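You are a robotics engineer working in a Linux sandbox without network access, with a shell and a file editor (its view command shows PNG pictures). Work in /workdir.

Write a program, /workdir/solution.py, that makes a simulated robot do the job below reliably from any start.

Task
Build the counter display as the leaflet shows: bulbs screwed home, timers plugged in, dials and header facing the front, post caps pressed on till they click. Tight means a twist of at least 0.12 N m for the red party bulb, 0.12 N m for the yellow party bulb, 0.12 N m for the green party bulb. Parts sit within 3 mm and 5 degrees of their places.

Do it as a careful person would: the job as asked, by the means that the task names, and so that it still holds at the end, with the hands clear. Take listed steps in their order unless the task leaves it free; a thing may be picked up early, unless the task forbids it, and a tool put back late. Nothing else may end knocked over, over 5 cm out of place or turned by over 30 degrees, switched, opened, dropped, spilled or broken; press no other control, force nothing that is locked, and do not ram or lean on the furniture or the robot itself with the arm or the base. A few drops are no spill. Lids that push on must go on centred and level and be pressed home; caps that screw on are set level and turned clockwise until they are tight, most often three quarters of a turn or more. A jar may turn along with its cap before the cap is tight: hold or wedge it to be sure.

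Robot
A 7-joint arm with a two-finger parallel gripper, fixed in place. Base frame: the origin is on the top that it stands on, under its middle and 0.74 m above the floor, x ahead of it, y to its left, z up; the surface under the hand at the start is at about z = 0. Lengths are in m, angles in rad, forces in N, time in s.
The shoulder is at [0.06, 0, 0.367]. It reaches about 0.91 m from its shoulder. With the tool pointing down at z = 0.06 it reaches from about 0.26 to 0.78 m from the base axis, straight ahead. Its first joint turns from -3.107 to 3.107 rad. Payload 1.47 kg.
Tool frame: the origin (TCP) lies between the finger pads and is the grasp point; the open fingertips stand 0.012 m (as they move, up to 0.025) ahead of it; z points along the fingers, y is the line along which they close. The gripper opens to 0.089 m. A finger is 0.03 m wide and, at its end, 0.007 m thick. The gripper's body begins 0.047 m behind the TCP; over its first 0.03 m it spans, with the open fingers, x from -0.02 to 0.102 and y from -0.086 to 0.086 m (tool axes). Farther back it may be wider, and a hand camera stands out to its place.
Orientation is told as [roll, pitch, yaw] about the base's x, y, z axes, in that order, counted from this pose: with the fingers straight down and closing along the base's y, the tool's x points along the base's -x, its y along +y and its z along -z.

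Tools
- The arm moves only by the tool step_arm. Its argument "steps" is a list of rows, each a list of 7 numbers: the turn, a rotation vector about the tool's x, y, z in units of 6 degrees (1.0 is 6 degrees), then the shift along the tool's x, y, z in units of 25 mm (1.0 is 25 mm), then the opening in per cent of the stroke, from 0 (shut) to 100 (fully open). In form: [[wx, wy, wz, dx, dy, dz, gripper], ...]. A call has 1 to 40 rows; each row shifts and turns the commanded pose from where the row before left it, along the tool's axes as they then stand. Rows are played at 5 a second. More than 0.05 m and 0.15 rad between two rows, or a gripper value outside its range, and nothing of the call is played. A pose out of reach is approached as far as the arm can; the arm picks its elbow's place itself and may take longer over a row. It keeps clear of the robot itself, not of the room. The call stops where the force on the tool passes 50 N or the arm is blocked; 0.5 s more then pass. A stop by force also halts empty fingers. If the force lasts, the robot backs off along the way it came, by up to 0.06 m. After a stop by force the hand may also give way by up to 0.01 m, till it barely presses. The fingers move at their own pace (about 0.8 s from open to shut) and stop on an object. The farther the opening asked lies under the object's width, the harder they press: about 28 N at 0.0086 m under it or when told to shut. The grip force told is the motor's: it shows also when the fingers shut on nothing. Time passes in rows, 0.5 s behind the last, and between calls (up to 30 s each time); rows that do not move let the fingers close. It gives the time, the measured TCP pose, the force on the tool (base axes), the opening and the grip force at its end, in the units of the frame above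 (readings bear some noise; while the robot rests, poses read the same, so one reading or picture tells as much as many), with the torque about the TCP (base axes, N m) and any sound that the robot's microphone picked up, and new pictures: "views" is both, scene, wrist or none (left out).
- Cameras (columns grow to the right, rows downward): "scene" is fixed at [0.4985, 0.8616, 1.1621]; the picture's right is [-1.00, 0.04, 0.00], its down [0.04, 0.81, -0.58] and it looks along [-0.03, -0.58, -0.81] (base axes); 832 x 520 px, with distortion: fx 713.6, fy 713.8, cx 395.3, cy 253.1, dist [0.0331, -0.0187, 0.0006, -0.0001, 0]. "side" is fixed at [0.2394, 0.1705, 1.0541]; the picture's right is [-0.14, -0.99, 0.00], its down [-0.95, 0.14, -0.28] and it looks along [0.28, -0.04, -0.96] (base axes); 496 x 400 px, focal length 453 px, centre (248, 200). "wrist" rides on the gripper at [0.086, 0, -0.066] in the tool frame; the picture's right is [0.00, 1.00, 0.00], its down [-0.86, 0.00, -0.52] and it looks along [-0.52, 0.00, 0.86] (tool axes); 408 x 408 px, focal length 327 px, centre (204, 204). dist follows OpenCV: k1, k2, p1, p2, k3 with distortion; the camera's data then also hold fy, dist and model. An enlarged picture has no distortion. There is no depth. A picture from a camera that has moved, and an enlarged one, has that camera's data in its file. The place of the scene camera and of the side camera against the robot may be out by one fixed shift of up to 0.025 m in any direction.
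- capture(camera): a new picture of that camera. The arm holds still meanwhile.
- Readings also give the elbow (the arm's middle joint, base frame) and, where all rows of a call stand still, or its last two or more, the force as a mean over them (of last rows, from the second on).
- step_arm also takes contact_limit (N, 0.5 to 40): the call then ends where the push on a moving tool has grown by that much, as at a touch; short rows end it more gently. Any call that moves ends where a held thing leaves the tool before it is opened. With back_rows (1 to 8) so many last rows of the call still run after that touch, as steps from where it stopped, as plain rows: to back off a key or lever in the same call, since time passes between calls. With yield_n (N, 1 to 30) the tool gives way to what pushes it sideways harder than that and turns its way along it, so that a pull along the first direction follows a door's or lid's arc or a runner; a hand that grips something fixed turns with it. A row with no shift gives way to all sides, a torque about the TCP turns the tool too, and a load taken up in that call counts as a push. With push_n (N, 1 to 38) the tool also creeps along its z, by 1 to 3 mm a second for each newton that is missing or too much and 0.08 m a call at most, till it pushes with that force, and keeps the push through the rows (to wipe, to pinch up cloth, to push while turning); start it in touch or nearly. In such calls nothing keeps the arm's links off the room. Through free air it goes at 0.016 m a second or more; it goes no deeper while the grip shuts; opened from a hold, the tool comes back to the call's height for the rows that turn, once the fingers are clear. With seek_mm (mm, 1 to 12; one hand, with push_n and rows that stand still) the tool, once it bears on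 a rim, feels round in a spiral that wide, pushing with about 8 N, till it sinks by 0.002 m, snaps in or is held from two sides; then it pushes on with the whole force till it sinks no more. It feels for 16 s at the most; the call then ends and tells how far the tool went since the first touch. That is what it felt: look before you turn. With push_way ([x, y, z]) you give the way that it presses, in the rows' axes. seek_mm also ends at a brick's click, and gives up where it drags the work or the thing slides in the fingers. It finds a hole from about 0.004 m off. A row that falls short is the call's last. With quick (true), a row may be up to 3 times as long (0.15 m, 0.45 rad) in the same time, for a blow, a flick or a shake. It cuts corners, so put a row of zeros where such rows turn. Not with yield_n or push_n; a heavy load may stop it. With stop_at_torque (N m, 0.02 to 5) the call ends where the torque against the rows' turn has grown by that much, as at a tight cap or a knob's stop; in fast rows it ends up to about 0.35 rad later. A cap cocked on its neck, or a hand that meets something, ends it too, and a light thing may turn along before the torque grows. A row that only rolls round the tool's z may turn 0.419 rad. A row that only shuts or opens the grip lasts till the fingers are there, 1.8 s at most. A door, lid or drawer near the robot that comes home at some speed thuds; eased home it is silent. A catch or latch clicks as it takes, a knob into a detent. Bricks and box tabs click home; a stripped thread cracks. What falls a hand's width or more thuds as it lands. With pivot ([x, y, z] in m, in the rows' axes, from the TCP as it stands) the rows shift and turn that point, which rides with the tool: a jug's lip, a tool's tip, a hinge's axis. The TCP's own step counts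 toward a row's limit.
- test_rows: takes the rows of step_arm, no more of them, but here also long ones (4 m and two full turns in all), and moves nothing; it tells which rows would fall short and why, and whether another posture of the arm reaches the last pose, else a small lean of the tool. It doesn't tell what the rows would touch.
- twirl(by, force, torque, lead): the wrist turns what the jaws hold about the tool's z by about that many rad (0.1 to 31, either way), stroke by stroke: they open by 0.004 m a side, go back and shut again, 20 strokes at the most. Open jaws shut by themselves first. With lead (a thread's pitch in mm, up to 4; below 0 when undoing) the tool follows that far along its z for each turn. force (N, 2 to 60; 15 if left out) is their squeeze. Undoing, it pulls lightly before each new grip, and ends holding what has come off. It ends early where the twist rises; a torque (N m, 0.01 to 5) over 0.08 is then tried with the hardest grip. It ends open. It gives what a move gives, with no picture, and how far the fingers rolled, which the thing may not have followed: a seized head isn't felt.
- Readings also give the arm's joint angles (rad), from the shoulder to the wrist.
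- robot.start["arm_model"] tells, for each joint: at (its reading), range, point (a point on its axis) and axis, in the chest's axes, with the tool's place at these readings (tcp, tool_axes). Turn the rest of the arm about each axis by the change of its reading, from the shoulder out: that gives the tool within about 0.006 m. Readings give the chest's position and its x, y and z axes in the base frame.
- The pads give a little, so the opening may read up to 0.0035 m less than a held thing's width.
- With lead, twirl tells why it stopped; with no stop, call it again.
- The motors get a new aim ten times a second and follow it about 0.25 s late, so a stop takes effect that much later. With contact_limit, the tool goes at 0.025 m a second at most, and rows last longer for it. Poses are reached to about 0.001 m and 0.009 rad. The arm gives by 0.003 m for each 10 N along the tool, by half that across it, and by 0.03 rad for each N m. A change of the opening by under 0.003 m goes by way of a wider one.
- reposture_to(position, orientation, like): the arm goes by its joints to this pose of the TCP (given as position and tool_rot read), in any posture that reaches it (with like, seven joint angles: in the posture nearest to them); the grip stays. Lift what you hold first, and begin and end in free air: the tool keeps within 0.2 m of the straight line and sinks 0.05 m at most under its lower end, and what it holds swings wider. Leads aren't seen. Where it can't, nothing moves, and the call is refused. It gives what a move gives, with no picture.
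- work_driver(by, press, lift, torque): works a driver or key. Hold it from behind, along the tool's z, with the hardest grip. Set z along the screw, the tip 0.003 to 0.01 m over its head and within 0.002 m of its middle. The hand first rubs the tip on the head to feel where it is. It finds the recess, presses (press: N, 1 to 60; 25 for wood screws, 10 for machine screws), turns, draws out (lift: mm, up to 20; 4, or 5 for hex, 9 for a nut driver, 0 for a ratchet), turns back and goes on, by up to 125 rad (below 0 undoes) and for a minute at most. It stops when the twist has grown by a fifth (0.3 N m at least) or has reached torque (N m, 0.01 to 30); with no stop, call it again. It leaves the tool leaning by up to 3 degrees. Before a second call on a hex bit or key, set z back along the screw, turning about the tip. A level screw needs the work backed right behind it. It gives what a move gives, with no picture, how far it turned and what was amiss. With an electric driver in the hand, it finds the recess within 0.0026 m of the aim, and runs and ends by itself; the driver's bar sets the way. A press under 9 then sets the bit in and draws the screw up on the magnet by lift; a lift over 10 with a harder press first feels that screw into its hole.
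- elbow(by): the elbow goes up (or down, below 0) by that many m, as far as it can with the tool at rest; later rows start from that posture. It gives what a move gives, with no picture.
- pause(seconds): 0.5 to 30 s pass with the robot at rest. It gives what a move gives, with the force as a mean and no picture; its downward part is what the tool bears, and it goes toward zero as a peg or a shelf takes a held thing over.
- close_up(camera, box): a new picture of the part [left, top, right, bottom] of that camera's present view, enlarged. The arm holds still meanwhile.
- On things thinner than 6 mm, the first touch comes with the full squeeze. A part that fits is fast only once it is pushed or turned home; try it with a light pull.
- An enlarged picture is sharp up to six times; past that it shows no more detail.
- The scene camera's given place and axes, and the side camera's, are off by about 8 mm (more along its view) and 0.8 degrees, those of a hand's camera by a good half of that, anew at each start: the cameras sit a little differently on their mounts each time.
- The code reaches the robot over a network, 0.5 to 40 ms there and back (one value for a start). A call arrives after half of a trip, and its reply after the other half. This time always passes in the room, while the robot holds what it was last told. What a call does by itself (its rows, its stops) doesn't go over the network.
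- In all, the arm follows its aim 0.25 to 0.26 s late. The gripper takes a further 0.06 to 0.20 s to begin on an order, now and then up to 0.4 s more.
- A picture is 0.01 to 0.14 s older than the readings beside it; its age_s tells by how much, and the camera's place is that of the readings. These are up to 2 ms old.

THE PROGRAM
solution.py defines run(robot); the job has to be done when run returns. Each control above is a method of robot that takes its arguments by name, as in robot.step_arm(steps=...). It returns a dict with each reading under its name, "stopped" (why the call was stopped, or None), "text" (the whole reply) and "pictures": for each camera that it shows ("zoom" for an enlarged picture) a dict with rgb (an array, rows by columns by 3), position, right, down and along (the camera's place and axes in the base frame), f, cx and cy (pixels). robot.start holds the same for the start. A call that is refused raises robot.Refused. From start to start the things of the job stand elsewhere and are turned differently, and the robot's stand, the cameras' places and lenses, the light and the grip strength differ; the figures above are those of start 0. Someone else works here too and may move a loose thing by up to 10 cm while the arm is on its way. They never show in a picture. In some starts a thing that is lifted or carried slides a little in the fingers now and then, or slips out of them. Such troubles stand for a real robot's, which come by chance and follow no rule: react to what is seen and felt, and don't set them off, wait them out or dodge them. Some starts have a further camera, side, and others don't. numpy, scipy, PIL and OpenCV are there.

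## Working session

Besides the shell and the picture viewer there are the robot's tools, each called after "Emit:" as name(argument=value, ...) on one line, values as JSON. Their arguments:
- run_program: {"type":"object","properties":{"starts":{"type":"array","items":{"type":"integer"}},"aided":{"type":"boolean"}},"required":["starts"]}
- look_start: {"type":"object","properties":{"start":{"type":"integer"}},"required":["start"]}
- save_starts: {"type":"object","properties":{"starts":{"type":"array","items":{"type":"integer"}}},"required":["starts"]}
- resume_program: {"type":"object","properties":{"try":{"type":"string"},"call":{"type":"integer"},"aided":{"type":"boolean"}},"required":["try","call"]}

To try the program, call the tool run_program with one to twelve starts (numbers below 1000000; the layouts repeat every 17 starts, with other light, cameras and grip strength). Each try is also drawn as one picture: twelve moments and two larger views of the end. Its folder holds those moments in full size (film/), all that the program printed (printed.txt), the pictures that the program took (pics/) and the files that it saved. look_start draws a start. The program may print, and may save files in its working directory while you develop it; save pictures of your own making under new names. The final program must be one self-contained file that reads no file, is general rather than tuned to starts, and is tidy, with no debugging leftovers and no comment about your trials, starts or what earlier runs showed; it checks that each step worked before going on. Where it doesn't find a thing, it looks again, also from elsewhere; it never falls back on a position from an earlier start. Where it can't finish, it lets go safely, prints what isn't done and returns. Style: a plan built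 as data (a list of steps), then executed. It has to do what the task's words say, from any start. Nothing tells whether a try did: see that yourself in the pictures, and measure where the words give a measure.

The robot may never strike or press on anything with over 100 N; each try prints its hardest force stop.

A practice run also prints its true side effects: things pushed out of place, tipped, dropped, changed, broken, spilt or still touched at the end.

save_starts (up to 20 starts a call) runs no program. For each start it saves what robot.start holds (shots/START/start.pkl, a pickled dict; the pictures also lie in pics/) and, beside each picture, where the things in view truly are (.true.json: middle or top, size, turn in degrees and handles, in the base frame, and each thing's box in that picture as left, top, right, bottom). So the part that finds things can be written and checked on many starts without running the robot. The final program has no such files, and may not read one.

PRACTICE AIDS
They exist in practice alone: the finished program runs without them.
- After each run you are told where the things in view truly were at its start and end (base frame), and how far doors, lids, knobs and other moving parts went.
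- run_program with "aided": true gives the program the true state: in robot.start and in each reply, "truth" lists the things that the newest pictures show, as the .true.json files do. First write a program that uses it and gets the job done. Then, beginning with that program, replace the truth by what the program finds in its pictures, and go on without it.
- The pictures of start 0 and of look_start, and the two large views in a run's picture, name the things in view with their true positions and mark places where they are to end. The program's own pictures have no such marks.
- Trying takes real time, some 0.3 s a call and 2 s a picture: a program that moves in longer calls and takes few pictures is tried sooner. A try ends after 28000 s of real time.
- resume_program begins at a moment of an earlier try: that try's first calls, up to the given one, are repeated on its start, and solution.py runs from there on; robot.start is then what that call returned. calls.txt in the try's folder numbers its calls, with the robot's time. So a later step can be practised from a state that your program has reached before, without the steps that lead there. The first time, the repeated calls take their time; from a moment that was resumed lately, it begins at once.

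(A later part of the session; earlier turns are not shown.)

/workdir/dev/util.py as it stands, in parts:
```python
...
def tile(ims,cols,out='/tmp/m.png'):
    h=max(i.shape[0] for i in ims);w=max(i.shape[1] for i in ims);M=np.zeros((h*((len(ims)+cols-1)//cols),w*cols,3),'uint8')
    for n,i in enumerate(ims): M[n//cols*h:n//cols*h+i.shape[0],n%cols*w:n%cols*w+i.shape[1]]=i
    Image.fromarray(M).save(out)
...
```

Emit:
run_program(starts=[172,173,174,175,176,177,178,179,180,181,182,184], aided=true)

```text
start 172: the program ran to its end; ended at 768 s after 473 calls; force stops 0; side effects: none; picture: runs/045_start172/film.png
truly, at the start (base frame, m): grooved post middle [0.286, 0.445, 0.098], turned -90.0 degrees; grooved post middle [0.386, 0.445, 0.098], turned -90.0 degrees; header board middle [0.346, 0.515, 0.074], turned 0.0 degrees; red price ticket middle [0.371, 0.365, 0.027], turned -90.0 degrees; yellow price ticket middle [0.441, 0.365, 0.027], turned -90.0 degrees; green price ticket middle [0.301, 0.365, 0.027], turned -90.0 degrees; post cap middle [0.211, 0.43, 0.018], turned -90.0 degrees; post cap middle [0.206, 0.375, 0.018], turned 6.0 degrees; red party bulb middle [0.425, -0.144, 0.048], turned -33.0 degrees; yellow party bulb middle [0.236, -0.125, 0.048], turned -90.0 degrees; green party bulb middle [0.326, -0.125, 0.048], turned -90.0 degrees; dial timer middle [0.271, -0.24, 0.04], turned -90.0 degrees; dial timer middle [0.395, -0.255, 0.04], turned -45.0 degrees; display leaflet middle [0.596, 0.12, 0.133], turned -90.0 degrees; display kit board middle [0.326, 0.12, 0.019], turned -90.0 degrees; blue tape gun middle [0.332, -0.416, 0.029], turned 2.0 degrees
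truly, at the end (base frame, m): grooved post middle [0.322, 0.24, 0.124], turned -90.0 degrees; grooved post middle [0.321, 0.001, 0.124], turned 90.0 degrees; header board middle [0.322, 0.121, 0.135], turned -90.0 degrees; red price ticket middle [0.19, 0.192, 0.053], turned -90.0 degrees; yellow price ticket middle [0.19, 0.12, 0.053], turned -90.0 degrees; green price ticket middle [0.19, 0.049, 0.053], turned -90.0 degrees; post cap middle [0.322, 0.24, 0.212], turned 180.0 degrees; post cap middle [0.321, 0.001, 0.212], turned -90.0 degrees; red party bulb middle [0.261, 0.193, 0.083], turned 22.0 degrees; yellow party bulb middle [0.261, 0.121, 0.083], turned -28.0 degrees; green party bulb middle [0.261, 0.049, 0.083], turned -60.0 degrees; dial timer middle [0.234, 0.27, 0.066], turned -90.0 degrees; dial timer middle [0.234, -0.027, 0.066], turned -90.0 degrees; display plinth middle [0.256, 0.121, 0.04], turned -90.0 degrees; display kit board middle [0.326, 0.12, 0.019], turned -90.0 degrees; display leaflet middle [0.596, 0.12, 0.133], turned -90.0 degrees
                                                                                                                                                                                                                                                                                                                                                                                                                                                                                                                                                                                                                                                                                                                                                                                                                                                                                                                                                                                                                                                                                                                                                                                                                                                                                                                                                               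                                                                                                                                                                                                                                                                                                                                                                                                                                                                                                                                                                                                                                                                                                                                                                                                                                                                                                                                                                                                                                                                                                                              plinth moved [ 0.1 -0.1] worst (1.1, 'right post') [] NOT DONE [] [] calls 473 real 574 cpu 64 pics 78

start 173: the program ran to its end; ended at 898 s after 581 calls; force stops 0; side effects: none; picture: runs/045_start173/film.png
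truly, at the start (base frame, m): grooved post middle [0.286, 0.645, 0.098], turned -90.0 degrees; grooved post middle [0.386, 0.645, 0.098], turned -90.0 degrees; header board middle [0.346, 0.715, 0.074], turned 0.0 degrees; red price ticket middle [0.371, 0.565, 0.027], turned -90.0 degrees; yellow price ticket middle [0.441, 0.565, 0.027], turned -90.0 degrees; green price ticket middle [0.301, 0.565, 0.027], turned -90.0 degrees; post cap middle [0.211, 0.63, 0.018], turned -90.0 degrees; post cap middle [0.211, 0.56, 0.018], turned -90.0 degrees; red party bulb middle [0.436, 0.068, 0.048], turned 159.0 degrees; yellow party bulb middle [0.236, 0.08, 0.048], turned -89.0 degrees; green party bulb middle [0.326, 0.075, 0.048], turned -90.0 degrees; dial timer middle [0.254, 0.032, 0.035], turned 126.0 degrees; dial timer middle [0.398, -0.031, 0.04], turned 12.0 degrees; display leaflet middle [0.596, 0.32, 0.133], turned -90.0 degrees; display kit board middle [0.326, 0.32, 0.019], turned -90.0 degrees; display plinth middle [0.256, 0.32, 0.04], turned -90.0 degrees
truly, at the end (base frame, m): grooved post middle [0.321, 0.438, 0.124], turned -90.0 degrees; grooved post middle [0.321, 0.198, 0.124], turned 90.0 degrees; header board middle [0.321, 0.318, 0.135], turned -90.0 degrees; red price ticket middle [0.19, 0.39, 0.053], turned -90.0 degrees; yellow price ticket middle [0.19, 0.318, 0.053], turned -90.0 degrees; green price ticket middle [0.189, 0.246, 0.053], turned -90.0 degrees; post cap middle [0.321, 0.198, 0.212], turned 180.0 degrees; post cap middle [0.321, 0.438, 0.212], turned -90.0 degrees; red party bulb middle [0.26, 0.39, 0.083], turned -151.0 degrees; yellow party bulb middle [0.26, 0.318, 0.083], turned -87.0 degrees; green party bulb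 middle [0.261, 0.246, 0.083], turned -70.0 degrees; dial timer middle [0.234, 0.169, 0.066], turned -90.0 degrees; dial timer middle [0.233, 0.467, 0.066], turned -90.0 degrees; display plinth middle [0.255, 0.318, 0.04], turned -90.0 degrees; display kit board middle [0.326, 0.32, 0.019], turned -90.0 degrees
                                                                                                                                                                                                                                                                                                                                                                                                                                                                                                                                                                                                                                                                                                                                                                                                                                                                                                                                                                                                                                                                                                                                                                                                                                                                                                                                                                                                                                                                                                                                                                                                                                                                                                                                                                                                                                                                                                                                                                                                                                                                                                                                                                       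                                                                                                                                                                                                                                                                                                                       plinth moved [2.5 0.4] worst (1.4, 'right timer') [] NOT DONE [] [] calls 581 real 679 cpu 83 pics 90

start 174: the program ran to its end; ended at 742 s after 463 calls; force stops 0; side effects: none; picture: runs/045_start174/film.png
truly, at the start (base frame, m): grooved post middle [0.286, 0.445, 0.098], turned -90.0 degrees; grooved post middle [0.386, 0.445, 0.098], turned -90.0 degrees; header board middle [0.346, 0.515, 0.074], turned 0.0 degrees; red price ticket middle [0.371, 0.365, 0.027], turned -90.0 degrees; yellow price ticket middle [0.441, 0.365, 0.027], turned -90.0 degrees; green price ticket middle [0.301, 0.365, 0.027], turned -90.0 degrees; post cap middle [0.218, 0.443, 0.018], turned 75.0 degrees; post cap middle [0.22, 0.342, 0.018], turned -111.0 degrees; red party bulb middle [0.416, -0.125, 0.048], turned -90.0 degrees; yellow party bulb middle [0.236, -0.125, 0.048], turned -90.0 degrees; green party bulb middle [0.326, -0.125, 0.048], turned -90.0 degrees; dial timer middle [0.271, -0.24, 0.04], turned -90.0 degrees; dial timer middle [0.39, -0.213, 0.036], turned 171.0 degrees; shipping label middle [0.243, 0.665, 0.075], turned -90.0 degrees; display plinth middle [0.256, 0.12, 0.04], turned -90.0 degrees; label feeder middle [0.269, 0.665, 0.038], turned -90.0 degrees
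truly, at the end (base frame, m): grooved post middle [0.321, 0.239, 0.124], turned -90.0 degrees; grooved post middle [0.321, -0.002, 0.124], turned 90.0 degrees; header board middle [0.321, 0.118, 0.135], turned -90.0 degrees; red price ticket middle [0.189, 0.19, 0.053], turned -90.0 degrees; yellow price ticket middle [0.189, 0.118, 0.053], turned -90.0 degrees; green price ticket middle [0.189, 0.046, 0.053], turned -90.0 degrees; post cap middle [0.321, 0.239, 0.212], turned 0.0 degrees; post cap middle [0.321, -0.002, 0.212], turned -180.0 degrees; red party bulb middle [0.26, 0.191, 0.083], turned -24.0 degrees; yellow party bulb middle [0.26, 0.119, 0.083], turned -27.0 degrees; green party bulb middle [0.26, 0.047, 0.083], turned -53.0 degrees; dial timer middle [0.233, 0.268, 0.066], turned -90.0 degrees; dial timer middle [0.233, -0.029, 0.066], turned -90.0 degrees; display plinth middle [0.255, 0.119, 0.04], turned -90.0 degrees; display kit board middle [0.326, 0.12, 0.019], turned -90.0 degrees; display leaflet middle [0.597, 0.117, 0.133], turned -90.0 degrees
                                                                                                                                                                                                                                                                                                                                                                                                                                                                                                                                                                                                                                                                                                                                                                                                                                                                                                                                                                                                                                                                                                                                                                                                                                                                                                                                                         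                                                                                                                                                                                                                                                                                                                                                                                                                                                                                                                                                                                                                                                                                                                                                                                                                                                                                                                                                                                                                                                                                                                                    plinth moved [ 1.8 -1.2] worst (1.1, 'right post') [] NOT DONE [] [] calls 463 real 568 cpu 57 pics 73

start 175: the program ran to its end; ended at 772 s after 462 calls; force stops 0; side effects: none; picture: runs/045_start175/film.png
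truly, at the start (base frame, m): grooved post middle [0.694, 0.289, 0.098], turned -135.0 degrees; grooved post middle [0.764, 0.218, 0.098], turned -135.0 degrees; header board middle [0.786, 0.296, 0.074], turned -45.0 degrees; red price ticket middle [0.697, 0.172, 0.027], turned -135.0 degrees; yellow price ticket middle [0.747, 0.123, 0.027], turned -135.0 degrees; green price ticket middle [0.648, 0.222, 0.027], turned -135.0 degrees; post cap middle [0.63, 0.332, 0.018], turned -135.0 degrees; post cap middle [0.581, 0.282, 0.018], turned -135.0 degrees; red party bulb middle [0.372, -0.225, 0.048], turned -149.0 degrees; yellow party bulb middle [0.255, -0.079, 0.048], turned -135.0 degrees; green party bulb middle [0.319, -0.142, 0.048], turned -135.0 degrees; dial timer middle [0.199, -0.185, 0.04], turned -135.0 degrees; dial timer middle [0.291, -0.277, 0.04], turned -135.0 degrees; display plinth middle [0.443, 0.081, 0.04], turned -135.0 degrees; display kit board middle [0.492, 0.031, 0.019], turned -135.0 degrees
truly, at the end (base frame, m): grooved post middle [0.574, 0.118, 0.124], turned -135.0 degrees; grooved post middle [0.404, -0.052, 0.124], turned 45.0 degrees; header board middle [0.489, 0.033, 0.135], turned -135.0 degrees; red price ticket middle [0.446, 0.177, 0.053], turned -135.0 degrees; yellow price ticket middle [0.396, 0.127, 0.053], turned -135.0 degrees; green price ticket middle [0.344, 0.075, 0.053], turned -135.0 degrees; post cap middle [0.404, -0.052, 0.212], turned -135.0 degrees; post cap middle [0.574, 0.118, 0.212], turned -135.0 degrees; red party bulb middle [0.497, 0.127, 0.083], turned -94.0 degrees; yellow party bulb middle [0.446, 0.076, 0.083], turned -103.0 degrees; green party bulb middle [0.395, 0.025, 0.083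], turned -102.0 degrees; dial timer middle [0.323, -0.009, 0.066], turned -135.0 degrees; dial timer middle [0.532, 0.201, 0.066], turned -135.0 degrees; display plinth middle [0.442, 0.08, 0.04], turned -135.0 degrees; display kit board middle [0.492, 0.031, 0.019], turned -135.0 degrees; display leaflet middle [0.683, -0.16, 0.133], turned -135.0 degrees
                                                                                                                                                                                                                                                                                                                                                                                                                                                                                                                                                                                                                                                                                                                                                                                                                                                                                                                                                                                                                                                                                                                                                                                                                                                                                                                                                                                                                                                                                                                                                                                                                                                                                                                                                                                                                                                                                                                                                                                                                                                                                                                        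                                                                                                                                                                                                                                                                                                                                                                    plinth moved [ 0.8 -0.2] worst (1.2, 'right timer') [] NOT DONE [] [] calls 462 real 581 cpu 68 pics 78

start 176: the program ran to its end; ended at 709 s after 442 calls; force stops 0; side effects: none; picture: runs/045_start176/film.png
truly, at the start (base frame, m): grooved post middle [0.658, 0.254, 0.098], turned -135.0 degrees; grooved post middle [0.729, 0.183, 0.098], turned -135.0 degrees; header board middle [0.75, 0.261, 0.074], turned -45.0 degrees; red price ticket middle [0.662, 0.137, 0.027], turned -135.0 degrees; yellow price ticket middle [0.711, 0.088, 0.027], turned -135.0 degrees; green price ticket middle [0.612, 0.187, 0.027], turned -135.0 degrees; post cap middle [0.595, 0.296, 0.018], turned -135.0 degrees; post cap middle [0.545, 0.233, 0.018], turned -40.0 degrees; red party bulb middle [0.347, -0.241, 0.048], turned -135.0 degrees; yellow party bulb middle [0.22, -0.114, 0.048], turned -135.0 degrees; green party bulb middle [0.284, -0.178, 0.048], turned -135.0 degrees; dial timer middle [0.163, -0.22, 0.04], turned -135.0 degrees; dial timer middle [0.264, -0.314, 0.04], turned 11.0 degrees; display leaflet middle [0.647, -0.195, 0.133], turned -135.0 degrees; display kit board middle [0.457, -0.004, 0.019], turned -135.0 degrees; display plinth middle [0.407, 0.045, 0.04], turned -135.0 degrees
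truly, at the end (base frame, m): grooved post middle [0.539, 0.083, 0.124], turned -135.0 degrees; grooved post middle [0.37, -0.086, 0.124], turned 45.0 degrees; header board middle [0.455, -0.001, 0.135], turned -135.0 degrees; red price ticket middle [0.413, 0.143, 0.053], turned -135.0 degrees; yellow price ticket middle [0.361, 0.092, 0.053], turned -135.0 degrees; green price ticket middle [0.31, 0.041, 0.053], turned -135.0 degrees; post cap middle [0.539, 0.083, 0.212], turned -135.0 degrees; post cap middle [0.37, -0.086, 0.212], turned -46.0 degrees; red party bulb middle [0.462, 0.092, 0.083], turned -74.0 degrees; yellow party bulb middle [0.411, 0.042, 0.083], turned -103.0 degrees; green party bulb middle [0.36, -0.009, 0.083], turned -103.0 degrees; dial timer middle [0.288, -0.044, 0.066], turned -135.0 degrees; dial timer middle [0.498, 0.166, 0.066], turned -135.0 degrees; display plinth middle [0.408, 0.045, 0.04], turned -135.0 degrees; display kit board middle [0.457, -0.004, 0.019], turned -135.0 degrees
                                                                                                                                                                                                                                                                                                                                                                                                                                                                                                                                                                                                                                                                                                                                                                                                                                                                                                                                                                                                                                                                                                                                                                                                                                                                                                                                                                                                            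                                                                                                                                                                                                                                                                                                                                                                                                                                                                                                                                                                                                                                                                                                                                                                                                                                                                                                                                                                                                                                                                                 plinth moved [-0.2  0.9] worst (1.2, 'left timer') [] NOT DONE [] [] calls 442 real 531 cpu 54 pics 69

start 177: the program ran to its end; ended at 772 s after 470 calls; force stops 0; side effects: none; picture: runs/045_start177/film.png
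truly, at the start (base frame, m): grooved post middle [0.286, 0.145, 0.098], turned -90.0 degrees; grooved post middle [0.386, 0.145, 0.098], turned -90.0 degrees; header board middle [0.346, 0.215, 0.074], turned 0.0 degrees; red price ticket middle [0.371, 0.065, 0.027], turned -90.0 degrees; yellow price ticket middle [0.441, 0.065, 0.027], turned -90.0 degrees; green price ticket middle [0.301, 0.065, 0.027], turned -90.0 degrees; post cap middle [0.211, 0.13, 0.018], turned -90.0 degrees; post cap middle [0.211, 0.06, 0.018], turned -90.0 degrees; red party bulb middle [0.416, -0.425, 0.048], turned -90.0 degrees; yellow party bulb middle [0.254, -0.442, 0.048], turned -141.0 degrees; green party bulb middle [0.326, -0.425, 0.048], turned -90.0 degrees; dial timer middle [0.271, -0.54, 0.04], turned -90.0 degrees; dial timer middle [0.401, -0.54, 0.04], turned -90.0 degrees; display plinth middle [0.256, -0.18, 0.04], turned -90.0 degrees; display kit board middle [0.326, -0.18, 0.019], turned -90.0 degrees; blue tape gun middle [0.332, -0.716, 0.029], turned 2.0 degrees
truly, at the end (base frame, m): grooved post middle [0.321, -0.3, 0.124], turned 90.0 degrees; grooved post middle [0.32, -0.06, 0.124], turned -90.0 degrees; header board middle [0.32, -0.18, 0.135], turned -90.0 degrees; red price ticket middle [0.188, -0.108, 0.053], turned -90.0 degrees; yellow price ticket middle [0.189, -0.18, 0.053], turned -90.0 degrees; green price ticket middle [0.189, -0.252, 0.053], turned -90.0 degrees; post cap middle [0.32, -0.06, 0.212], turned -90.0 degrees; post cap middle [0.321, -0.3, 0.212], turned -180.0 degrees; red party bulb middle [0.259, -0.108, 0.083], turned -138.0 degrees; yellow party bulb middle [0.259, -0.18, 0.083], turned -107.0 degrees; green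 party bulb middle [0.259, -0.252, 0.083], turned -86.0 degrees; dial timer middle [0.232, -0.032, 0.066], turned -90.0 degrees; dial timer middle [0.233, -0.329, 0.067], turned -90.0 degrees; display plinth middle [0.254, -0.18, 0.04], turned -90.0 degrees; display kit board middle [0.326, -0.18, 0.019], turned -90.0 degrees
                                                                                                                                                                                                                                                                                                                                                                                                                                                                                                                                                                                                                                                                                                                                                                                                                                                                                                                                                                                                                                                                                                                                                                                                                                                                                                                                                                                                                                                                                                                                                                                                                                                                                                                                                                                                                                                                                                                                                                                                                                                                                                                                                        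                                                                                                                                                                                                                                                                                                                                    plinth moved [ 0.2 -1.6] worst (1.7, 'right timer') [] NOT DONE [] [] calls 470 real 574 cpu 55 pics 72

start 178: the program ran to its end; ended at 762 s after 463 calls; force stops 0; side effects: none; picture: runs/045_start178/film.png
truly, at the start (base frame, m): grooved post middle [0.694, 0.289, 0.098], turned -135.0 degrees; grooved post middle [0.764, 0.218, 0.098], turned -135.0 degrees; header board middle [0.786, 0.296, 0.074], turned -45.0 degrees; red price ticket middle [0.697, 0.172, 0.027], turned -135.0 degrees; yellow price ticket middle [0.747, 0.123, 0.027], turned -135.0 degrees; green price ticket middle [0.648, 0.222, 0.027], turned -135.0 degrees; post cap middle [0.63, 0.331, 0.018], turned -135.0 degrees; post cap middle [0.581, 0.282, 0.018], turned -135.0 degrees; red party bulb middle [0.407, -0.209, 0.048], turned -111.0 degrees; yellow party bulb middle [0.277, -0.079, 0.048], turned 17.0 degrees; green party bulb middle [0.319, -0.142, 0.048], turned -135.0 degrees; dial timer middle [0.196, -0.193, 0.038], turned -50.0 degrees; dial timer middle [0.291, -0.277, 0.04], turned -135.0 degrees; display leaflet middle [0.683, -0.16, 0.133], turned -135.0 degrees; display kit board middle [0.492, 0.031, 0.019], turned -135.0 degrees; display plinth middle [0.443, 0.081, 0.04], turned -135.0 degrees
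truly, at the end (base frame, m): grooved post middle [0.574, 0.118, 0.124], turned -135.0 degrees; grooved post middle [0.404, -0.051, 0.124], turned 45.0 degrees; header board middle [0.489, 0.035, 0.135], turned -135.0 degrees; red price ticket middle [0.447, 0.179, 0.053], turned -135.0 degrees; yellow price ticket middle [0.396, 0.127, 0.053], turned -135.0 degrees; green price ticket middle [0.344, 0.076, 0.053], turned -135.0 degrees; post cap middle [0.404, -0.051, 0.212], turned 135.0 degrees; post cap middle [0.574, 0.118, 0.212], turned -135.0 degrees; red party bulb middle [0.497, 0.128, 0.083], turned -77.0 degrees; yellow party bulb middle [0.446, 0.077, 0.083], turned 33.0 degrees; green party bulb middle [0.395, 0.026, 0.083], turned -101.0 degrees; dial timer middle [0.323, -0.008, 0.066], turned -135.0 degrees; dial timer middle [0.532, 0.201, 0.066], turned -135.0 degrees; display plinth middle [0.442, 0.08, 0.04], turned -135.0 degrees; display kit board middle [0.492, 0.031, 0.019], turned -135.0 degrees
                                                                                                                                                                                                                                                                                                                                                                                                                                                                                                                                                                                                                                                                                                                                                                                                                                                                                                                                                                                                                                                                                                                                                                                                                                                                                                                                                                                                              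                                                                                                                                                                                                                                                                                                                                                                                                                                                                                                                                                                                                                                                                                                                                                                                                                                                                                                                                                                                                                                                                                   plinth moved [ 1.  -0.4] worst (1.7, 'header') [] NOT DONE [] [] calls 463 real 580 cpu 67 pics 77

start 179: the program ran to its end; ended at 715 s after 448 calls; force stops 0; side effects: none; picture: runs/045_start179/film.png
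truly, at the start (base frame, m): grooved post middle [0.694, 0.289, 0.098], turned -135.0 degrees; grooved post middle [0.764, 0.218, 0.098], turned -135.0 degrees; header board middle [0.786, 0.296, 0.074], turned -45.0 degrees; red price ticket middle [0.697, 0.173, 0.027], turned -135.0 degrees; yellow price ticket middle [0.747, 0.123, 0.027], turned -135.0 degrees; green price ticket middle [0.648, 0.222, 0.027], turned -135.0 degrees; post cap middle [0.63, 0.332, 0.018], turned -135.0 degrees; post cap middle [0.598, 0.274, 0.018], turned -139.0 degrees; red party bulb middle [0.383, -0.206, 0.048], turned -135.0 degrees; yellow party bulb middle [0.255, -0.078, 0.048], turned -135.0 degrees; green party bulb middle [0.319, -0.142, 0.048], turned -135.0 degrees; dial timer middle [0.199, -0.185, 0.04], turned -135.0 degrees; dial timer middle [0.291, -0.276, 0.04], turned -135.0 degrees; display leaflet middle [0.683, -0.16, 0.133], turned -135.0 degrees; display kit board middle [0.492, 0.031, 0.019], turned -135.0 degrees; display plinth middle [0.443, 0.081, 0.04], turned -135.0 degrees
truly, at the end (base frame, m): grooved post middle [0.574, 0.118, 0.124], turned -135.0 degrees; grooved post middle [0.404, -0.051, 0.124], turned 45.0 degrees; header board middle [0.489, 0.034, 0.135], turned -135.0 degrees; red price ticket middle [0.447, 0.178, 0.053], turned -135.0 degrees; yellow price ticket middle [0.396, 0.126, 0.053], turned -135.0 degrees; green price ticket middle [0.345, 0.075, 0.053], turned -135.0 degrees; post cap middle [0.404, -0.051, 0.212], turned 135.0 degrees; post cap middle [0.574, 0.118, 0.212], turned 135.0 degrees; red party bulb middle [0.497, 0.127, 0.083], turned -74.0 degrees; yellow party bulb middle [0.446, 0.077, 0.083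], turned -102.0 degrees; green party bulb middle [0.395, 0.026, 0.083], turned -105.0 degrees; dial timer middle [0.323, -0.008, 0.066], turned -135.0 degrees; dial timer middle [0.532, 0.201, 0.066], turned -135.0 degrees; display plinth middle [0.443, 0.08, 0.04], turned -135.0 degrees; display kit board middle [0.492, 0.031, 0.019], turned -135.0 degrees
                                                                                                                                                                                                                                                                                                                                                                                                                                                                                                                                                                                                                                                                                                                                                                                                                                                                                                                                                                                                                                                                                                                                                                                                                                                                                                                                                                                                                                                                                                                                                                                                                                                                                                                                                                                                                                                                                                                                                                                                                                                                                                                       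                                                                                                                                                                                                                                                                                                                                                                     plinth moved [-0.1  0.3] worst (1.1, 'right timer') [] NOT DONE [] [] calls 448 real 536 cpu 57 pics 71

start 180: the program ran to its end; ended at 767 s after 476 calls; force stops 0; side effects: none; picture: runs/045_start180/film.png
truly, at the start (base frame, m): grooved post middle [0.658, 0.254, 0.098], turned -135.0 degrees; grooved post middle [0.729, 0.183, 0.098], turned -135.0 degrees; header board middle [0.75, 0.261, 0.074], turned -45.0 degrees; red price ticket middle [0.662, 0.137, 0.027], turned -135.0 degrees; yellow price ticket middle [0.711, 0.088, 0.027], turned -135.0 degrees; green price ticket middle [0.612, 0.187, 0.027], turned -135.0 degrees; post cap middle [0.595, 0.296, 0.018], turned -135.0 degrees; post cap middle [0.545, 0.247, 0.018], turned -135.0 degrees; red party bulb middle [0.365, -0.244, 0.048], turned 103.0 degrees; yellow party bulb middle [0.22, -0.114, 0.048], turned -135.0 degrees; green party bulb middle [0.284, -0.178, 0.048], turned -135.0 degrees; dial timer middle [0.163, -0.22, 0.04], turned -135.0 degrees; dial timer middle [0.267, -0.315, 0.04], turned -167.0 degrees; display plinth middle [0.407, 0.045, 0.04], turned -135.0 degrees
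truly, at the end (base frame, m): grooved post middle [0.538, 0.083, 0.124], turned -135.0 degrees; grooved post middle [0.367, -0.086, 0.124], turned 45.0 degrees; header board middle [0.452, -0.002, 0.135], turned -135.0 degrees; red price ticket middle [0.411, 0.142, 0.053], turned -135.0 degrees; yellow price ticket middle [0.359, 0.092, 0.053], turned -135.0 degrees; green price ticket middle [0.308, 0.041, 0.053], turned -135.0 degrees; post cap middle [0.538, 0.083, 0.212], turned -135.0 degrees; post cap middle [0.367, -0.086, 0.212], turned 135.0 degrees; red party bulb middle [0.461, 0.092, 0.083], turned 166.0 degrees; yellow party bulb middle [0.41, 0.041, 0.083], turned -99.0 degrees; green party bulb middle [0.359, -0.009, 0.083], turned -99.0 degrees; dial timer middle [0.286, -0.044, 0.067], turned -135.0 degrees; dial timer middle [0.496, 0.166, 0.066], turned -135.0 degrees; display plinth middle [0.406, 0.045, 0.04], turned -135.0 degrees; display kit board middle [0.457, -0.004, 0.019], turned -135.0 degrees
                                                                                                                                                                                                                                                                                                                                                                                                                                                                                                                                                                                                                                                                                                                                                                                                                                                                                                                                                                                                                                                                                                                                                                                                                                                                                                                                                                                                           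                                                                                                                                                                                                                                                                                                                                                                                                                                                                                                                                                                                                                                                                                                                                                                                                                                                                                                                                                                                                                                                                                    plinth moved [ 2. -2.] worst (1.2, 'left timer') [] NOT DONE [] [] calls 476 real 603 cpu 63 pics 77

start 181: the program ran to its end; ended at 744 s after 464 calls; force stops 0; side effects: none; picture: runs/045_start181/film.png
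truly, at the start (base frame, m): grooved post middle [0.658, 0.254, 0.098], turned -135.0 degrees; grooved post middle [0.729, 0.183, 0.098], turned -135.0 degrees; header board middle [0.75, 0.261, 0.074], turned -45.0 degrees; red price ticket middle [0.662, 0.137, 0.027], turned -135.0 degrees; yellow price ticket middle [0.711, 0.088, 0.027], turned -135.0 degrees; green price ticket middle [0.612, 0.187, 0.027], turned -135.0 degrees; post cap middle [0.595, 0.296, 0.018], turned -135.0 degrees; post cap middle [0.545, 0.247, 0.018], turned -135.0 degrees; red party bulb middle [0.347, -0.241, 0.048], turned -135.0 degrees; yellow party bulb middle [0.22, -0.114, 0.048], turned -135.0 degrees; green party bulb middle [0.294, -0.16, 0.048], turned 15.0 degrees; dial timer middle [0.163, -0.22, 0.04], turned -135.0 degrees; dial timer middle [0.255, -0.314, 0.038], turned 140.0 degrees; display leaflet middle [0.647, -0.195, 0.133], turned -135.0 degrees; display kit board middle [0.457, -0.004, 0.019], turned -135.0 degrees; display plinth middle [0.407, 0.045, 0.04], turned -135.0 degrees
truly, at the end (base frame, m): grooved post middle [0.538, 0.083, 0.124], turned -135.0 degrees; grooved post middle [0.369, -0.087, 0.124], turned 45.0 degrees; header board middle [0.454, -0.002, 0.135], turned -135.0 degrees; red price ticket middle [0.411, 0.142, 0.053], turned -135.0 degrees; yellow price ticket middle [0.36, 0.091, 0.053], turned -135.0 degrees; green price ticket middle [0.309, 0.04, 0.053], turned -135.0 degrees; post cap middle [0.369, -0.087, 0.212], turned -135.0 degrees; post cap middle [0.538, 0.083, 0.212], turned -135.0 degrees; red party bulb middle [0.461, 0.092, 0.083], turned -102.0 degrees; yellow party bulb middle [0.41, 0.041, 0.083],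 turned -102.0 degrees; green party bulb middle [0.36, -0.01, 0.083], turned 44.0 degrees; dial timer middle [0.496, 0.166, 0.066], turned -135.0 degrees; dial timer middle [0.287, -0.045, 0.066], turned -135.0 degrees; display plinth middle [0.407, 0.045, 0.04], turned -135.0 degrees; display kit board middle [0.457, -0.004, 0.019], turned -135.0 degrees
                                                                                                                                                                                                                                                                                                                                                                                                                                                                                                                                                                                                                                                                                                                                                                                                                                                                                                                                                                                                                                                                                                                                                                                                                                                                                                                                                                                                                                                                                                                                                                                                                                                                                                                                                                                                                                                                                                                                                                                                                                                                                                                          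                                                                                                                                                                                                                                                                                                                                                                    plinth moved [0.9 0.6] worst (0.9, 'yellow bulb') [] NOT DONE [] [] calls 464 real 597 cpu 63 pics 73

start 182: the program ran to its end; ended at 708 s after 444 calls; force stops 0; side effects: none; picture: runs/045_start182/film.png
truly, at the start (base frame, m): grooved post middle [0.286, 0.645, 0.098], turned -90.0 degrees; grooved post middle [0.386, 0.645, 0.098], turned -90.0 degrees; header board middle [0.346, 0.715, 0.074], turned 0.0 degrees; red price ticket middle [0.371, 0.565, 0.027], turned -90.0 degrees; yellow price ticket middle [0.441, 0.565, 0.027], turned -90.0 degrees; green price ticket middle [0.301, 0.565, 0.027], turned -90.0 degrees; post cap middle [0.211, 0.63, 0.018], turned -90.0 degrees; post cap middle [0.211, 0.56, 0.018], turned -90.0 degrees; red party bulb middle [0.416, 0.075, 0.048], turned -90.0 degrees; yellow party bulb middle [0.236, 0.075, 0.048], turned -90.0 degrees; green party bulb middle [0.326, 0.075, 0.048], turned -90.0 degrees; dial timer middle [0.281, 0.001, 0.035], turned 117.0 degrees; dial timer middle [0.41, -0.028, 0.04], turned 103.0 degrees; display plinth middle [0.256, 0.32, 0.04], turned -90.0 degrees; display kit board middle [0.326, 0.32, 0.019], turned -90.0 degrees; shipping label middle [0.243, 0.865, 0.075], turned -90.0 degrees
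truly, at the end (base frame, m): grooved post middle [0.321, 0.439, 0.124], turned -90.0 degrees; grooved post middle [0.322, 0.2, 0.124], turned 90.0 degrees; header board middle [0.321, 0.32, 0.135], turned -90.0 degrees; red price ticket middle [0.189, 0.391, 0.053], turned -89.0 degrees; yellow price ticket middle [0.189, 0.319, 0.053], turned -90.0 degrees; green price ticket middle [0.189, 0.247, 0.053], turned -90.0 degrees; post cap middle [0.322, 0.2, 0.212], turned -90.0 degrees; post cap middle [0.321, 0.439, 0.212], turned -89.0 degrees; red party bulb middle [0.26, 0.391, 0.083], turned -28.0 degrees; yellow party bulb middle [0.26, 0.319, 0.083], turned -58.0 degrees; green party bulb middle [0.261, 0.247, 0.083], turned -58.0 degrees; dial timer middle [0.234, 0.172, 0.066], turned -90.0 degrees; dial timer middle [0.233, 0.468, 0.066], turned -90.0 degrees; display plinth middle [0.255, 0.319, 0.04], turned -90.0 degrees; display kit board middle [0.326, 0.32, 0.019], turned -90.0 degrees
                                                                                                                                                                                                                                                                                                                                                                                                                                                                                                                                                                                                                                                                                                                                                                                                                                                                                                                                                                                                                                                                                                                                                                                                                                                                                                                                                                                                                                  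                                                                                                                                                                                                                                                                                                                                                                                                                                                                                                                                                                                                                                                                                                                                                                                                                                                                                                                                                                                                                                                           plinth moved [ 1.5 -0.7] worst (1.5, 'right post') [] NOT DONE [] [] calls 444 real 574 cpu 64 pics 73

start 184: the program ran to its end; ended at 634 s after 421 calls; force stops 0; side effects: none; picture: runs/045_start184/film.png
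truly, at the start (base frame, m): grooved post middle [0.286, 0.345, 0.098], turned -90.0 degrees; grooved post middle [0.386, 0.345, 0.098], turned -90.0 degrees; header board middle [0.346, 0.415, 0.074], turned 0.0 degrees; red price ticket middle [0.371, 0.265, 0.027], turned -90.0 degrees; yellow price ticket middle [0.441, 0.265, 0.027], turned -90.0 degrees; green price ticket middle [0.301, 0.265, 0.027], turned -90.0 degrees; post cap middle [0.231, 0.336, 0.018], turned -117.0 degrees; post cap middle [0.211, 0.26, 0.018], turned -90.0 degrees; red party bulb middle [0.432, -0.241, 0.048], turned 42.0 degrees; yellow party bulb middle [0.236, -0.225, 0.048], turned -90.0 degrees; green party bulb middle [0.312, -0.244, 0.048], turned 47.0 degrees; dial timer middle [0.271, -0.34, 0.04], turned -90.0 degrees; dial timer middle [0.401, -0.34, 0.04], turned -90.0 degrees; display leaflet middle [0.596, 0.02, 0.133], turned -90.0 degrees; display kit board middle [0.326, 0.02, 0.019], turned -90.0 degrees; display plinth middle [0.256, 0.02, 0.04], turned -90.0 degrees
truly, at the end (base frame, m): grooved post middle [0.286, 0.345, 0.098], turned -90.0 degrees; grooved post middle [0.386, 0.345, 0.098], turned -90.0 degrees; header board middle [0.346, 0.415, 0.074], turned 0.0 degrees; red price ticket middle [0.371, 0.265, 0.027], turned -90.0 degrees; yellow price ticket middle [0.441, 0.265, 0.027], turned -90.0 degrees; green price ticket middle [0.301, 0.265, 0.027], turned -90.0 degrees; post cap middle [0.231, 0.336, 0.018], turned -117.0 degrees; post cap middle [0.211, 0.26, 0.018], turned -90.0 degrees; red party bulb middle [0.373, -0.293, 0.026], turned 99.0 degrees; yellow party bulb middle [0.261, 0.02, 0.083], turned -23.0 degrees; green party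 bulb middle [0.261, -0.052, 0.083], turned 54.0 degrees; dial timer middle [0.27, -0.34, 0.04], turned -89.0 degrees; dial timer middle [0.402, -0.343, 0.04], turned -86.0 degrees; display plinth middle [0.256, 0.02, 0.04], turned -90.0 degrees; display kit board middle [0.326, 0.02, 0.019], turned -90.0 degrees; display leaflet middle [0.596, 0.02, 0.133], turned -90.0 degrees
                                                                                                                                                                                                                                                                                                                                                                                                                                                                                                                                                                                                                                                                                                                                                                                                                                                                                                                                                                                                                                                                                                                                                                                                                                                                                                                                                                                                                                                                                                                 plinth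 moved [0.  0.2] worst (509.9, 'left timer') ['screw in the red bulb [385.  112.  -56.5] yaw 0 tilt 73', 'plug in the left timer [508.  36. -26.] yaw 0 tilt 0', 'plug in the right timer [212.  36. -26.] yaw 0 tilt 0', 'slot in the red ticket [-173.  181.  -26.] yaw 0 tilt 0', 'slot in the yellow ticket [-245.  251.  -26.] yaw 0 tilt 0', 'slot in the green ticket [-317.  111.  -26.] yaw 0 tilt 0', 'stand up the left post [-205.   -36.   -25.5] yaw 0 tilt 0', 'stand up the right post [-445.   -36.   -25.5] yaw -180 tilt 0', 'slide in the header [-395.   24.  -61.] yaw 90 tilt 0', 'press on the left cap [-120. -111. -194.] yaw 0 tilt 0', 'press on the right cap [-360. -111. -194.] yaw 0 tilt 0'] NOT DONE ['screw in the red bulb', 'plug in the left timer', 'plug in the right timer', 'slot in the red ticket', 'slot in the yellow ticket', 'slot in the green ticket', 'stand up the left post', 'stand up the right post', 'slide in the header', 'press on the left cap', 'press on the right cap'] [] calls 421 real 482 cpu 62 pics 67
```

```bash
cd /workdir/dev && cut -c1-190 ../runs/045_start184/printed.txt | grep -v '^ *$' | sed -n 1,75p
```

```text
 align 6 sup 0.93 n 823 kit [256.5  20.1] -89.95 mount [-3.4 -3.7 -7.7] [ 8.4  2.1 -7.3]
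 align 6 sup 0.93 n 823 kit [256.5  20.1] -89.95 mount [-3.4 -3.7 -7.7] [ 8.4  2.1 -7.3]
 spot 5 red party bulb False err [-16.3 -15.3   0.2] yaw - tilt 0.0/0 sup 0.08 n 4
 spot 5 yellow party bulb True err [-0.3  0.4  0.2] yaw - tilt 0.0/0 sup 1.00 n 48
 spot 5 green party bulb False err [-19.2  14.7   0.2] yaw - tilt 0.0/0 sup 0.08 n 4
 spot 5 dial timer True err [-0.4  1.5  0.4] yaw 1 tilt 1.7/0 sup 0.91 n 91
 spot 5 dial timer True err [ 0.4  0.5 -1.3] yaw -1 tilt 1.3/0 sup 0.89 n 89
 spot 13 red price ticket True err [-0.3  1.4  0. ] yaw 0 tilt 2.4/0 sup 0.96 n 45
 spot 13 yellow price ticket True err [ 0.4  0.5 -0. ] yaw 0 tilt 0.4/0 sup 0.86 n 68
 spot 13 green price ticket True err [-0.3 -0.8  0. ] yaw 0 tilt 1.6/0 sup 0.94 n 45
 spot 13 grooved post True err [ 1.2 -1.4 -0.5] yaw 5 tilt 1.0/0 sup 0.77 n 86
 spot 13 grooved post True err [ 1.  -0.1 -0.5] yaw 0 tilt 0.2/0 sup 0.93 n 104
 spot 13 header board True err [ 0.4  0.5 -0.1] yaw 0 tilt 0.4/0 sup 0.99 n 78
 spot 13 post cap False err [  5.9 -19.8   0. ] yaw 27 tilt 0.0/0 sup 0.02 n 1
 spot 13 post cap True err [ 0.1 -1.4  0. ] yaw 2 tilt 0.0/0 sup 0.82 n 36
 spot 5 red party bulb False err [-16.3 -15.3   0.2] yaw - tilt 0.0/0 sup 0.08 n 4
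 study 13 - 17 red party bulb True at [269. 187.  35.] views 2 err [-0.2  0.7  0.2] yaw - tilt 0.0/0 sup 0.95 n 127 cpu 4
 find 5 red party bulb True err [-0.2  0.7  0.2] yaw - tilt 0.0/0 cpu 3.8
 spot 5 green party bulb False err [-19.2  14.7   0.2] yaw - tilt 0.0/0 sup 0.08 n 4
 study 17 - 21 green party bulb True at [272.  55.  35.] views 2 err [-0.2  0.6  0.2] yaw - tilt 0.0/0 sup 0.98 n 123 cpu 4
 find 5 green party bulb True err [-0.2  0.6  0.2] yaw - tilt 0.0/0 cpu 4.1
 spot 13 post cap False err [  5.9 -19.8   0. ] yaw 27 tilt 0.0/0 sup 0.02 n 1
 study 21 - 28 post cap True at [-309.  -21.   35.] views 2 err [0.1 0.4 0. ] yaw 1 tilt 0.0/0 sup 0.86 n 62 cpu 4
 find 13 post cap True err [0.1 0.4 0. ] yaw 1 tilt 0.0/0 cpu 3.8
== screw in the red bulb call 28 t=60
 choose 30  lean 15 seat 15 roll 0 w 45 
  ~heard 33 reposture_to thud, thud
  ~moved 33 reposture_to t=69 red party bulb [261. 175.  48.] -> [305. 135.  26.] yaw 42.0 103.0 tilt 73 tcp [250. 188. 126.]
 spot 34 red party bulb False err [-44.1  40.7  22.2] yaw - tilt 0.0/73 sup 0.21 n 19
 spot 34 red party bulb False err [-44.1  40.7  22.2] yaw - tilt 0.0/73 sup 0.21 n 19
 study 34 - 38 red party bulb True at [309. 112.  35.] views 2 err [0.2 0.5 0.2] yaw - tilt 73.0/73 sup 0.91 n 180 cpu 3
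 find 34 red party bulb True err [0.2 0.5 0.2] yaw - tilt 73.0/73 cpu 3.3
 choose 40  lean 14 seat 65 roll 0 w 45 
 spot 44 red party bulb True err [-0.5 -0.5  0.1] yaw - tilt 73.0/73 sup 0.85 n 66
 spot 52 red party bulb True err [0.  0.5 0.2] yaw - tilt 73.0/73 sup 0.86 n 74
 spot 52 green party bulb True err [-0.1  0.5  0.3] yaw - tilt 0.6/0 sup 0.92 n 59
 spot 52 dial timer True err [-0.2  0.4 -0.5] yaw 0 tilt 0.7/0 sup 0.91 n 92
 spot 52 dial timer True err [-0.8 -0.2 -1.6] yaw 0 tilt 2.9/0 sup 1.00 n 87
screw in the red bulb: the fingers did not close on the part
 choose 54  lean 14 seat 60 roll 0 w 45 
 spot 58 red party bulb True err [0.1 0.7 0.2] yaw - tilt 73.0/73 sup 0.87 n 47
 spot 66 red party bulb True err [-0.   0.7  0.2] yaw - tilt 73.0/73 sup 0.85 n 74
 spot 66 green party bulb True err [-0.1  0.5  0.2] yaw - tilt 0.8/0 sup 0.92 n 57
 spot 66 dial timer True err [ 0.3  0.3 -1. ] yaw 0 tilt 1.0/0 sup 0.90 n 91
 spot 66 dial timer True err [-1.2 -0.4 -1.9] yaw 0 tilt 3.6/0 sup 0.99 n 93
screw in the red bulb: the fingers did not close on the part
 choose 68  lean 14 seat 60 roll 0 w 45 
 spot 72 red party bulb True err [-1.9 -0.3  0. ] yaw - tilt 73.0/73 sup 0.91 n 87
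 spot 80 red party bulb True err [-0.4 -0.1  0.2] yaw - tilt 73.0/73 sup 0.90 n 88
 spot 80 green party bulb True err [-0.3  0.1  0.2] yaw - tilt 0.0/0 sup 1.00 n 48
 spot 80 dial timer True err [ 0.2  0.4 -0.3] yaw 0 tilt 0.3/0 sup 0.97 n 90
 spot 80 dial timer True err [-0.2  0.4 -1. ] yaw -1 tilt 1.0/0 sup 0.96 n 94
screw in the red bulb: the fingers did not close on the part
 choose 82  lean 14 seat 60 roll 0 w 45 
 spot 86 red party bulb True err [ 0.4 -0.1  0.2] yaw - tilt 73.0/73 sup 0.87 n 48
 spot 94 red party bulb True err [-0.1  1.1  0.2] yaw - tilt 73.0/73 sup 0.83 n 72
 spot 94 green party bulb True err [0.  0.6 0.2] yaw - tilt 0.4/0 sup 0.95 n 60
 spot 94 dial timer True err [-0.1  0.5 -0.6] yaw 0 tilt 0.7/0 sup 0.91 n 92
 spot 94 dial timer True err [-0.7 -0.2 -1.3] yaw 0 tilt 3.1/0 sup 1.00 n 94
screw in the red bulb: the fingers did not close on the part
 choose 96  lean 14 seat 60 roll 0 w 45 
 spot 100 red party bulb True err [0.2 1.  0.2] yaw - tilt 73.0/73 sup 0.86 n 48
 spot 108 red party bulb True err [0.3 0.6 0.2] yaw - tilt 73.0/73 sup 0.85 n 74
 spot 108 green party bulb True err [0.1 0.1 0.2] yaw - tilt 0.4/0 sup 0.95 n 59
 spot 108 dial timer True err [ 0.2  0.  -0.6] yaw 0 tilt 0.2/0 sup 0.88 n 88
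 spot 108 dial timer True err [-0.8 -0.5 -1.5] yaw 0 tilt 3.0/0 sup 1.00 n 94
screw in the red bulb: the fingers did not close on the part
 choose 110  lean 14 seat 60 roll 0 w 45 
 spot 114 red party bulb True err [-0.1  1.   0.2] yaw - tilt 73.0/73 sup 0.83 n 53
 spot 120 red party bulb True err [0.2 0.8 0.2] yaw - tilt 73.0/73 sup 0.84 n 80
 spot 120 green party bulb True err [0.2 0.4 0.2] yaw - tilt 0.0/0 sup 0.96 n 46
 spot 120 dial timer True err [ 0.3 -1.3 -1.6] yaw 0 tilt 3.2/0 sup 0.97 n 76
 spot 120 dial timer True err [-0.3  1.1 -1.2] yaw 0 tilt 0.7/0 sup 1.00 n 97
screw in the red bulb: the hand met something on its way to the part
 choose 122  lean 14 seat 60 roll 0 w 45 
```

```bash
cd /workdir/dev && grep -E "choose|^screw|^==|~" ../runs/045_start184/printed.txt | cut -c1-150 | sed -n 14,75p; sed -n 44,52p ../runs/045_start184/calls.txt | cut -c1-330; sed -n 58,66p ../runs/045_start184/calls.txt | cut -c1-330; ls ../runs/045_start184/pics | head -30
```

```text
screw in the red bulb: the fingers did not close on the part
 choose 110  lean 14 seat 60 roll 0 w 45 
screw in the red bulb: the hand met something on its way to the part
 choose 122  lean 14 seat 60 roll 0 w 45 
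screw in the red bulb: the hand met something on its way to the part
 choose 134  lean 14 seat 60 roll 0 w 45 
screw in the red bulb: the hand met something on its way to the part
 choose 146  lean 14 seat 60 roll 0 w 45 
screw in the red bulb: the hand met something on its way to the part
 choose 158  lean 14 seat 60 roll 0 w 45 
screw in the red bulb: the hand met something on its way to the part
== screw in the yellow bulb call 168 t=252
 choose 170  lean 15 seat 15 roll 0 w 45 
  ~stopped 217 step_arm stopped in row 7: the torque grew by the amount asked; the commanded pose is now the measured one
  ~stopped 218 step_arm stopped in row 3: the torque grew by the amount asked; the commanded pose is now the measured one
== screw in the green bulb call 223 t=349
 choose 225  lean 15 seat 15 roll 0 w 45 
  ~stopped 272 step_arm stopped in row 7: the torque grew by the amount asked; the commanded pose is now the measured one
  ~stopped 273 step_arm stopped in row 3: the torque grew by the amount asked; the commanded pose is now the measured one
== screw in the red bulb call 278 t=441
 choose 280  lean 41 seat 65 roll 0 w 45 
screw in the red bulb: the fingers did not close on the part
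 choose 295  lean 28 seat 60 roll 0 w 45 
screw in the red bulb: the hand met something on its way to the part
 choose 307  lean 41 seat 65 roll 0 w 45 
screw in the red bulb: the fingers did not close on the part
 choose 323  lean 28 seat 60 roll 0 w 45 
screw in the red bulb: the fingers did not close on the part
 choose 337  lean 14 seat 65 roll 0 w 45 
screw in the red bulb: the fingers did not close on the part
 choose 351  lean 14 seat 65 roll 0 w 45 
screw in the red bulb: the fingers did not close on the part
 choose 365  lean 28 seat 60 roll 0 w 45 
screw in the red bulb: the fingers did not close on the part
 choose 379  lean 14 seat 65 roll 0 w 45 
screw in the red bulb: the hand met something on its way to the part
 choose 391  lean 18 seat 65 roll 0 w 45 
screw in the red bulb: the fingers did not close on the part
 choose 405  lean 41 seat 65 roll 0 w 45 
screw in the red bulb: the fingers did not close on the part
44 84.6 s capture
45 87.8 s step_arm
46 89.2 s step_arm
47 91.5 s step_arm
48 93.2 s step_arm
49 94.4 s step_arm
50 96.0 s step_arm
51 97.2 s reposture_to
52 97.2 s capture
58 101.8 s capture
59 105.0 s step_arm
60 106.7 s step_arm
61 108.5 s step_arm
62 110.3 s step_arm
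63 111.6 s step_arm
64 113.1 s step_arm
65 114.4 s reposture_to
66 114.5 s capture
000_scene.json
000_scene.png
000_side.json
000_side.png
000_wrist.json
000_wrist.png
001_scene.json
001_scene.png
003_wrist.json
003_wrist.png
006_wrist.json
006_wrist.png
008_wrist.json
008_wrist.png
011_wrist.json
011_wrist.png
014_wrist.json
014_wrist.png
016_wrist.json
016_wrist.png
019_wrist.json
019_wrist.png
021_wrist.json
021_wrist.png
024_wrist.json
024_wrist.png
026_wrist.json
026_wrist.png
030_wrist.json
030_wrist.png
```

```bash
cd /workdir/dev && sed -n 150,200p aid.py; cat exp_b.py | head -40; python3 -c "
from util import *
tile([np.array(Image.open('/workdir/runs/045_start184/pics/%s_wrist.png'%i).convert('RGB').resize((612,612))) for i in sorted(f[-13:-10] for f in glob.glob('/workdir/runs/045_start184/pics/*_wrist.png'))[12:18]],3)"
```

```text
        if not ts: out.append(s.title+' unseen');continue
        t=min(ts,key=lambda t:norm(c-t['centre']));d=1000*K[:3,:3].T@(t['centre']-c);per=2*np.pi/len(s.kind.alike)
        dy=0 if isinstance(s.kind,Bulb) else ((t['yaw']*DEG-azimuth(G[:,0])+per/2)%per-per/2)/DEG
        worst=max(worst,(round(float(norm(d)),1),s.title.split('the ')[1]))
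        if norm(d)>2.4 or abs(dy)>3 or t['tilt']>3 or d[2]>1.2: out.append('%s %s yaw %d tilt %d'%(s.title,d,dy,t['tilt']))
    return 'plinth moved %s worst %s %s'%(1000*(inv(builder.cell.board)@builder.cell.kit)[:2,3],worst,out)
def run(robot):
    builder=setup(robot);plan=builder.plan;bad=[]
    try:
        build(builder)
        builder.stand_back()
    except Exception as e: traceback.print_exc(file=__import__('sys').stdout,limit=-3);bad.append(repr(e))
    print(' '*2900+verdict(plan,builder),'NOT DONE',[s.title for s in plan if s.state!='done' and (not ONLY or any(w in s.title for w in ONLY))],bad,'calls',SPY.n,'real',round(time.time()-SPY.t0),'cpu',round(time.process_time()),'pics',SPY.pics)
ONLY=()

GOAL=np.array([[0.9426006398571513, 0.20949605551280745, -0.2600296838160262, 0.2940622851754514], [0.2020703524415339, -0.9778093960619171, -0.055284334464495266, -0.07537412957406013], [-0.2658413180922832, -0.00043324081365503375, -0.9640167041588825, 0.1282699343037709], [0.0, 0.0, 0.0, 1.0]]);K=np.array([[-0.7071078796712482, 0.7071056826736463, 6.121150956647871e-06, 0.44283473612707575], [-0.7071056826542756, -0.7071078796974855, 5.268518635988112e-06, 0.08119960650343014], [8.053713541042711e-06, -6.028895841283552e-07, 0.9999999999673873, 1.1336121333609177e-05], [0.0, 0.0, 0.0, 1.0]])
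def run(robot):
    from PIL import Image
    arm=Arm(robot);T0=arm.tool
    print('from',1000*apply(inv(K),T0[:3,3]),'to',1000*apply(inv(K),GOAL[:3,3]),'turn',apart(T0,GOAL),'q',arm.q.tolist(),'gap',arm.gap);print((inv(K)@GOAL).round(2).tolist())
    arm.opening=0.060
    for i in range(7):
        if i: arm.move(between(T0,GOAL,i/6))
        r=robot.capture(camera='wrist');Image.fromarray(r['pictures']['wrist']['rgb']).save('w%d.png'%i)
        print(i,1000*apply(inv(K),arm.tool[:3,3]),arm.q.tolist(),arm.stopped,[(1000*apply(inv(K),t['centre']),t['tilt']) for t in r['truth'] if 'yellow party' in t['name']])
```

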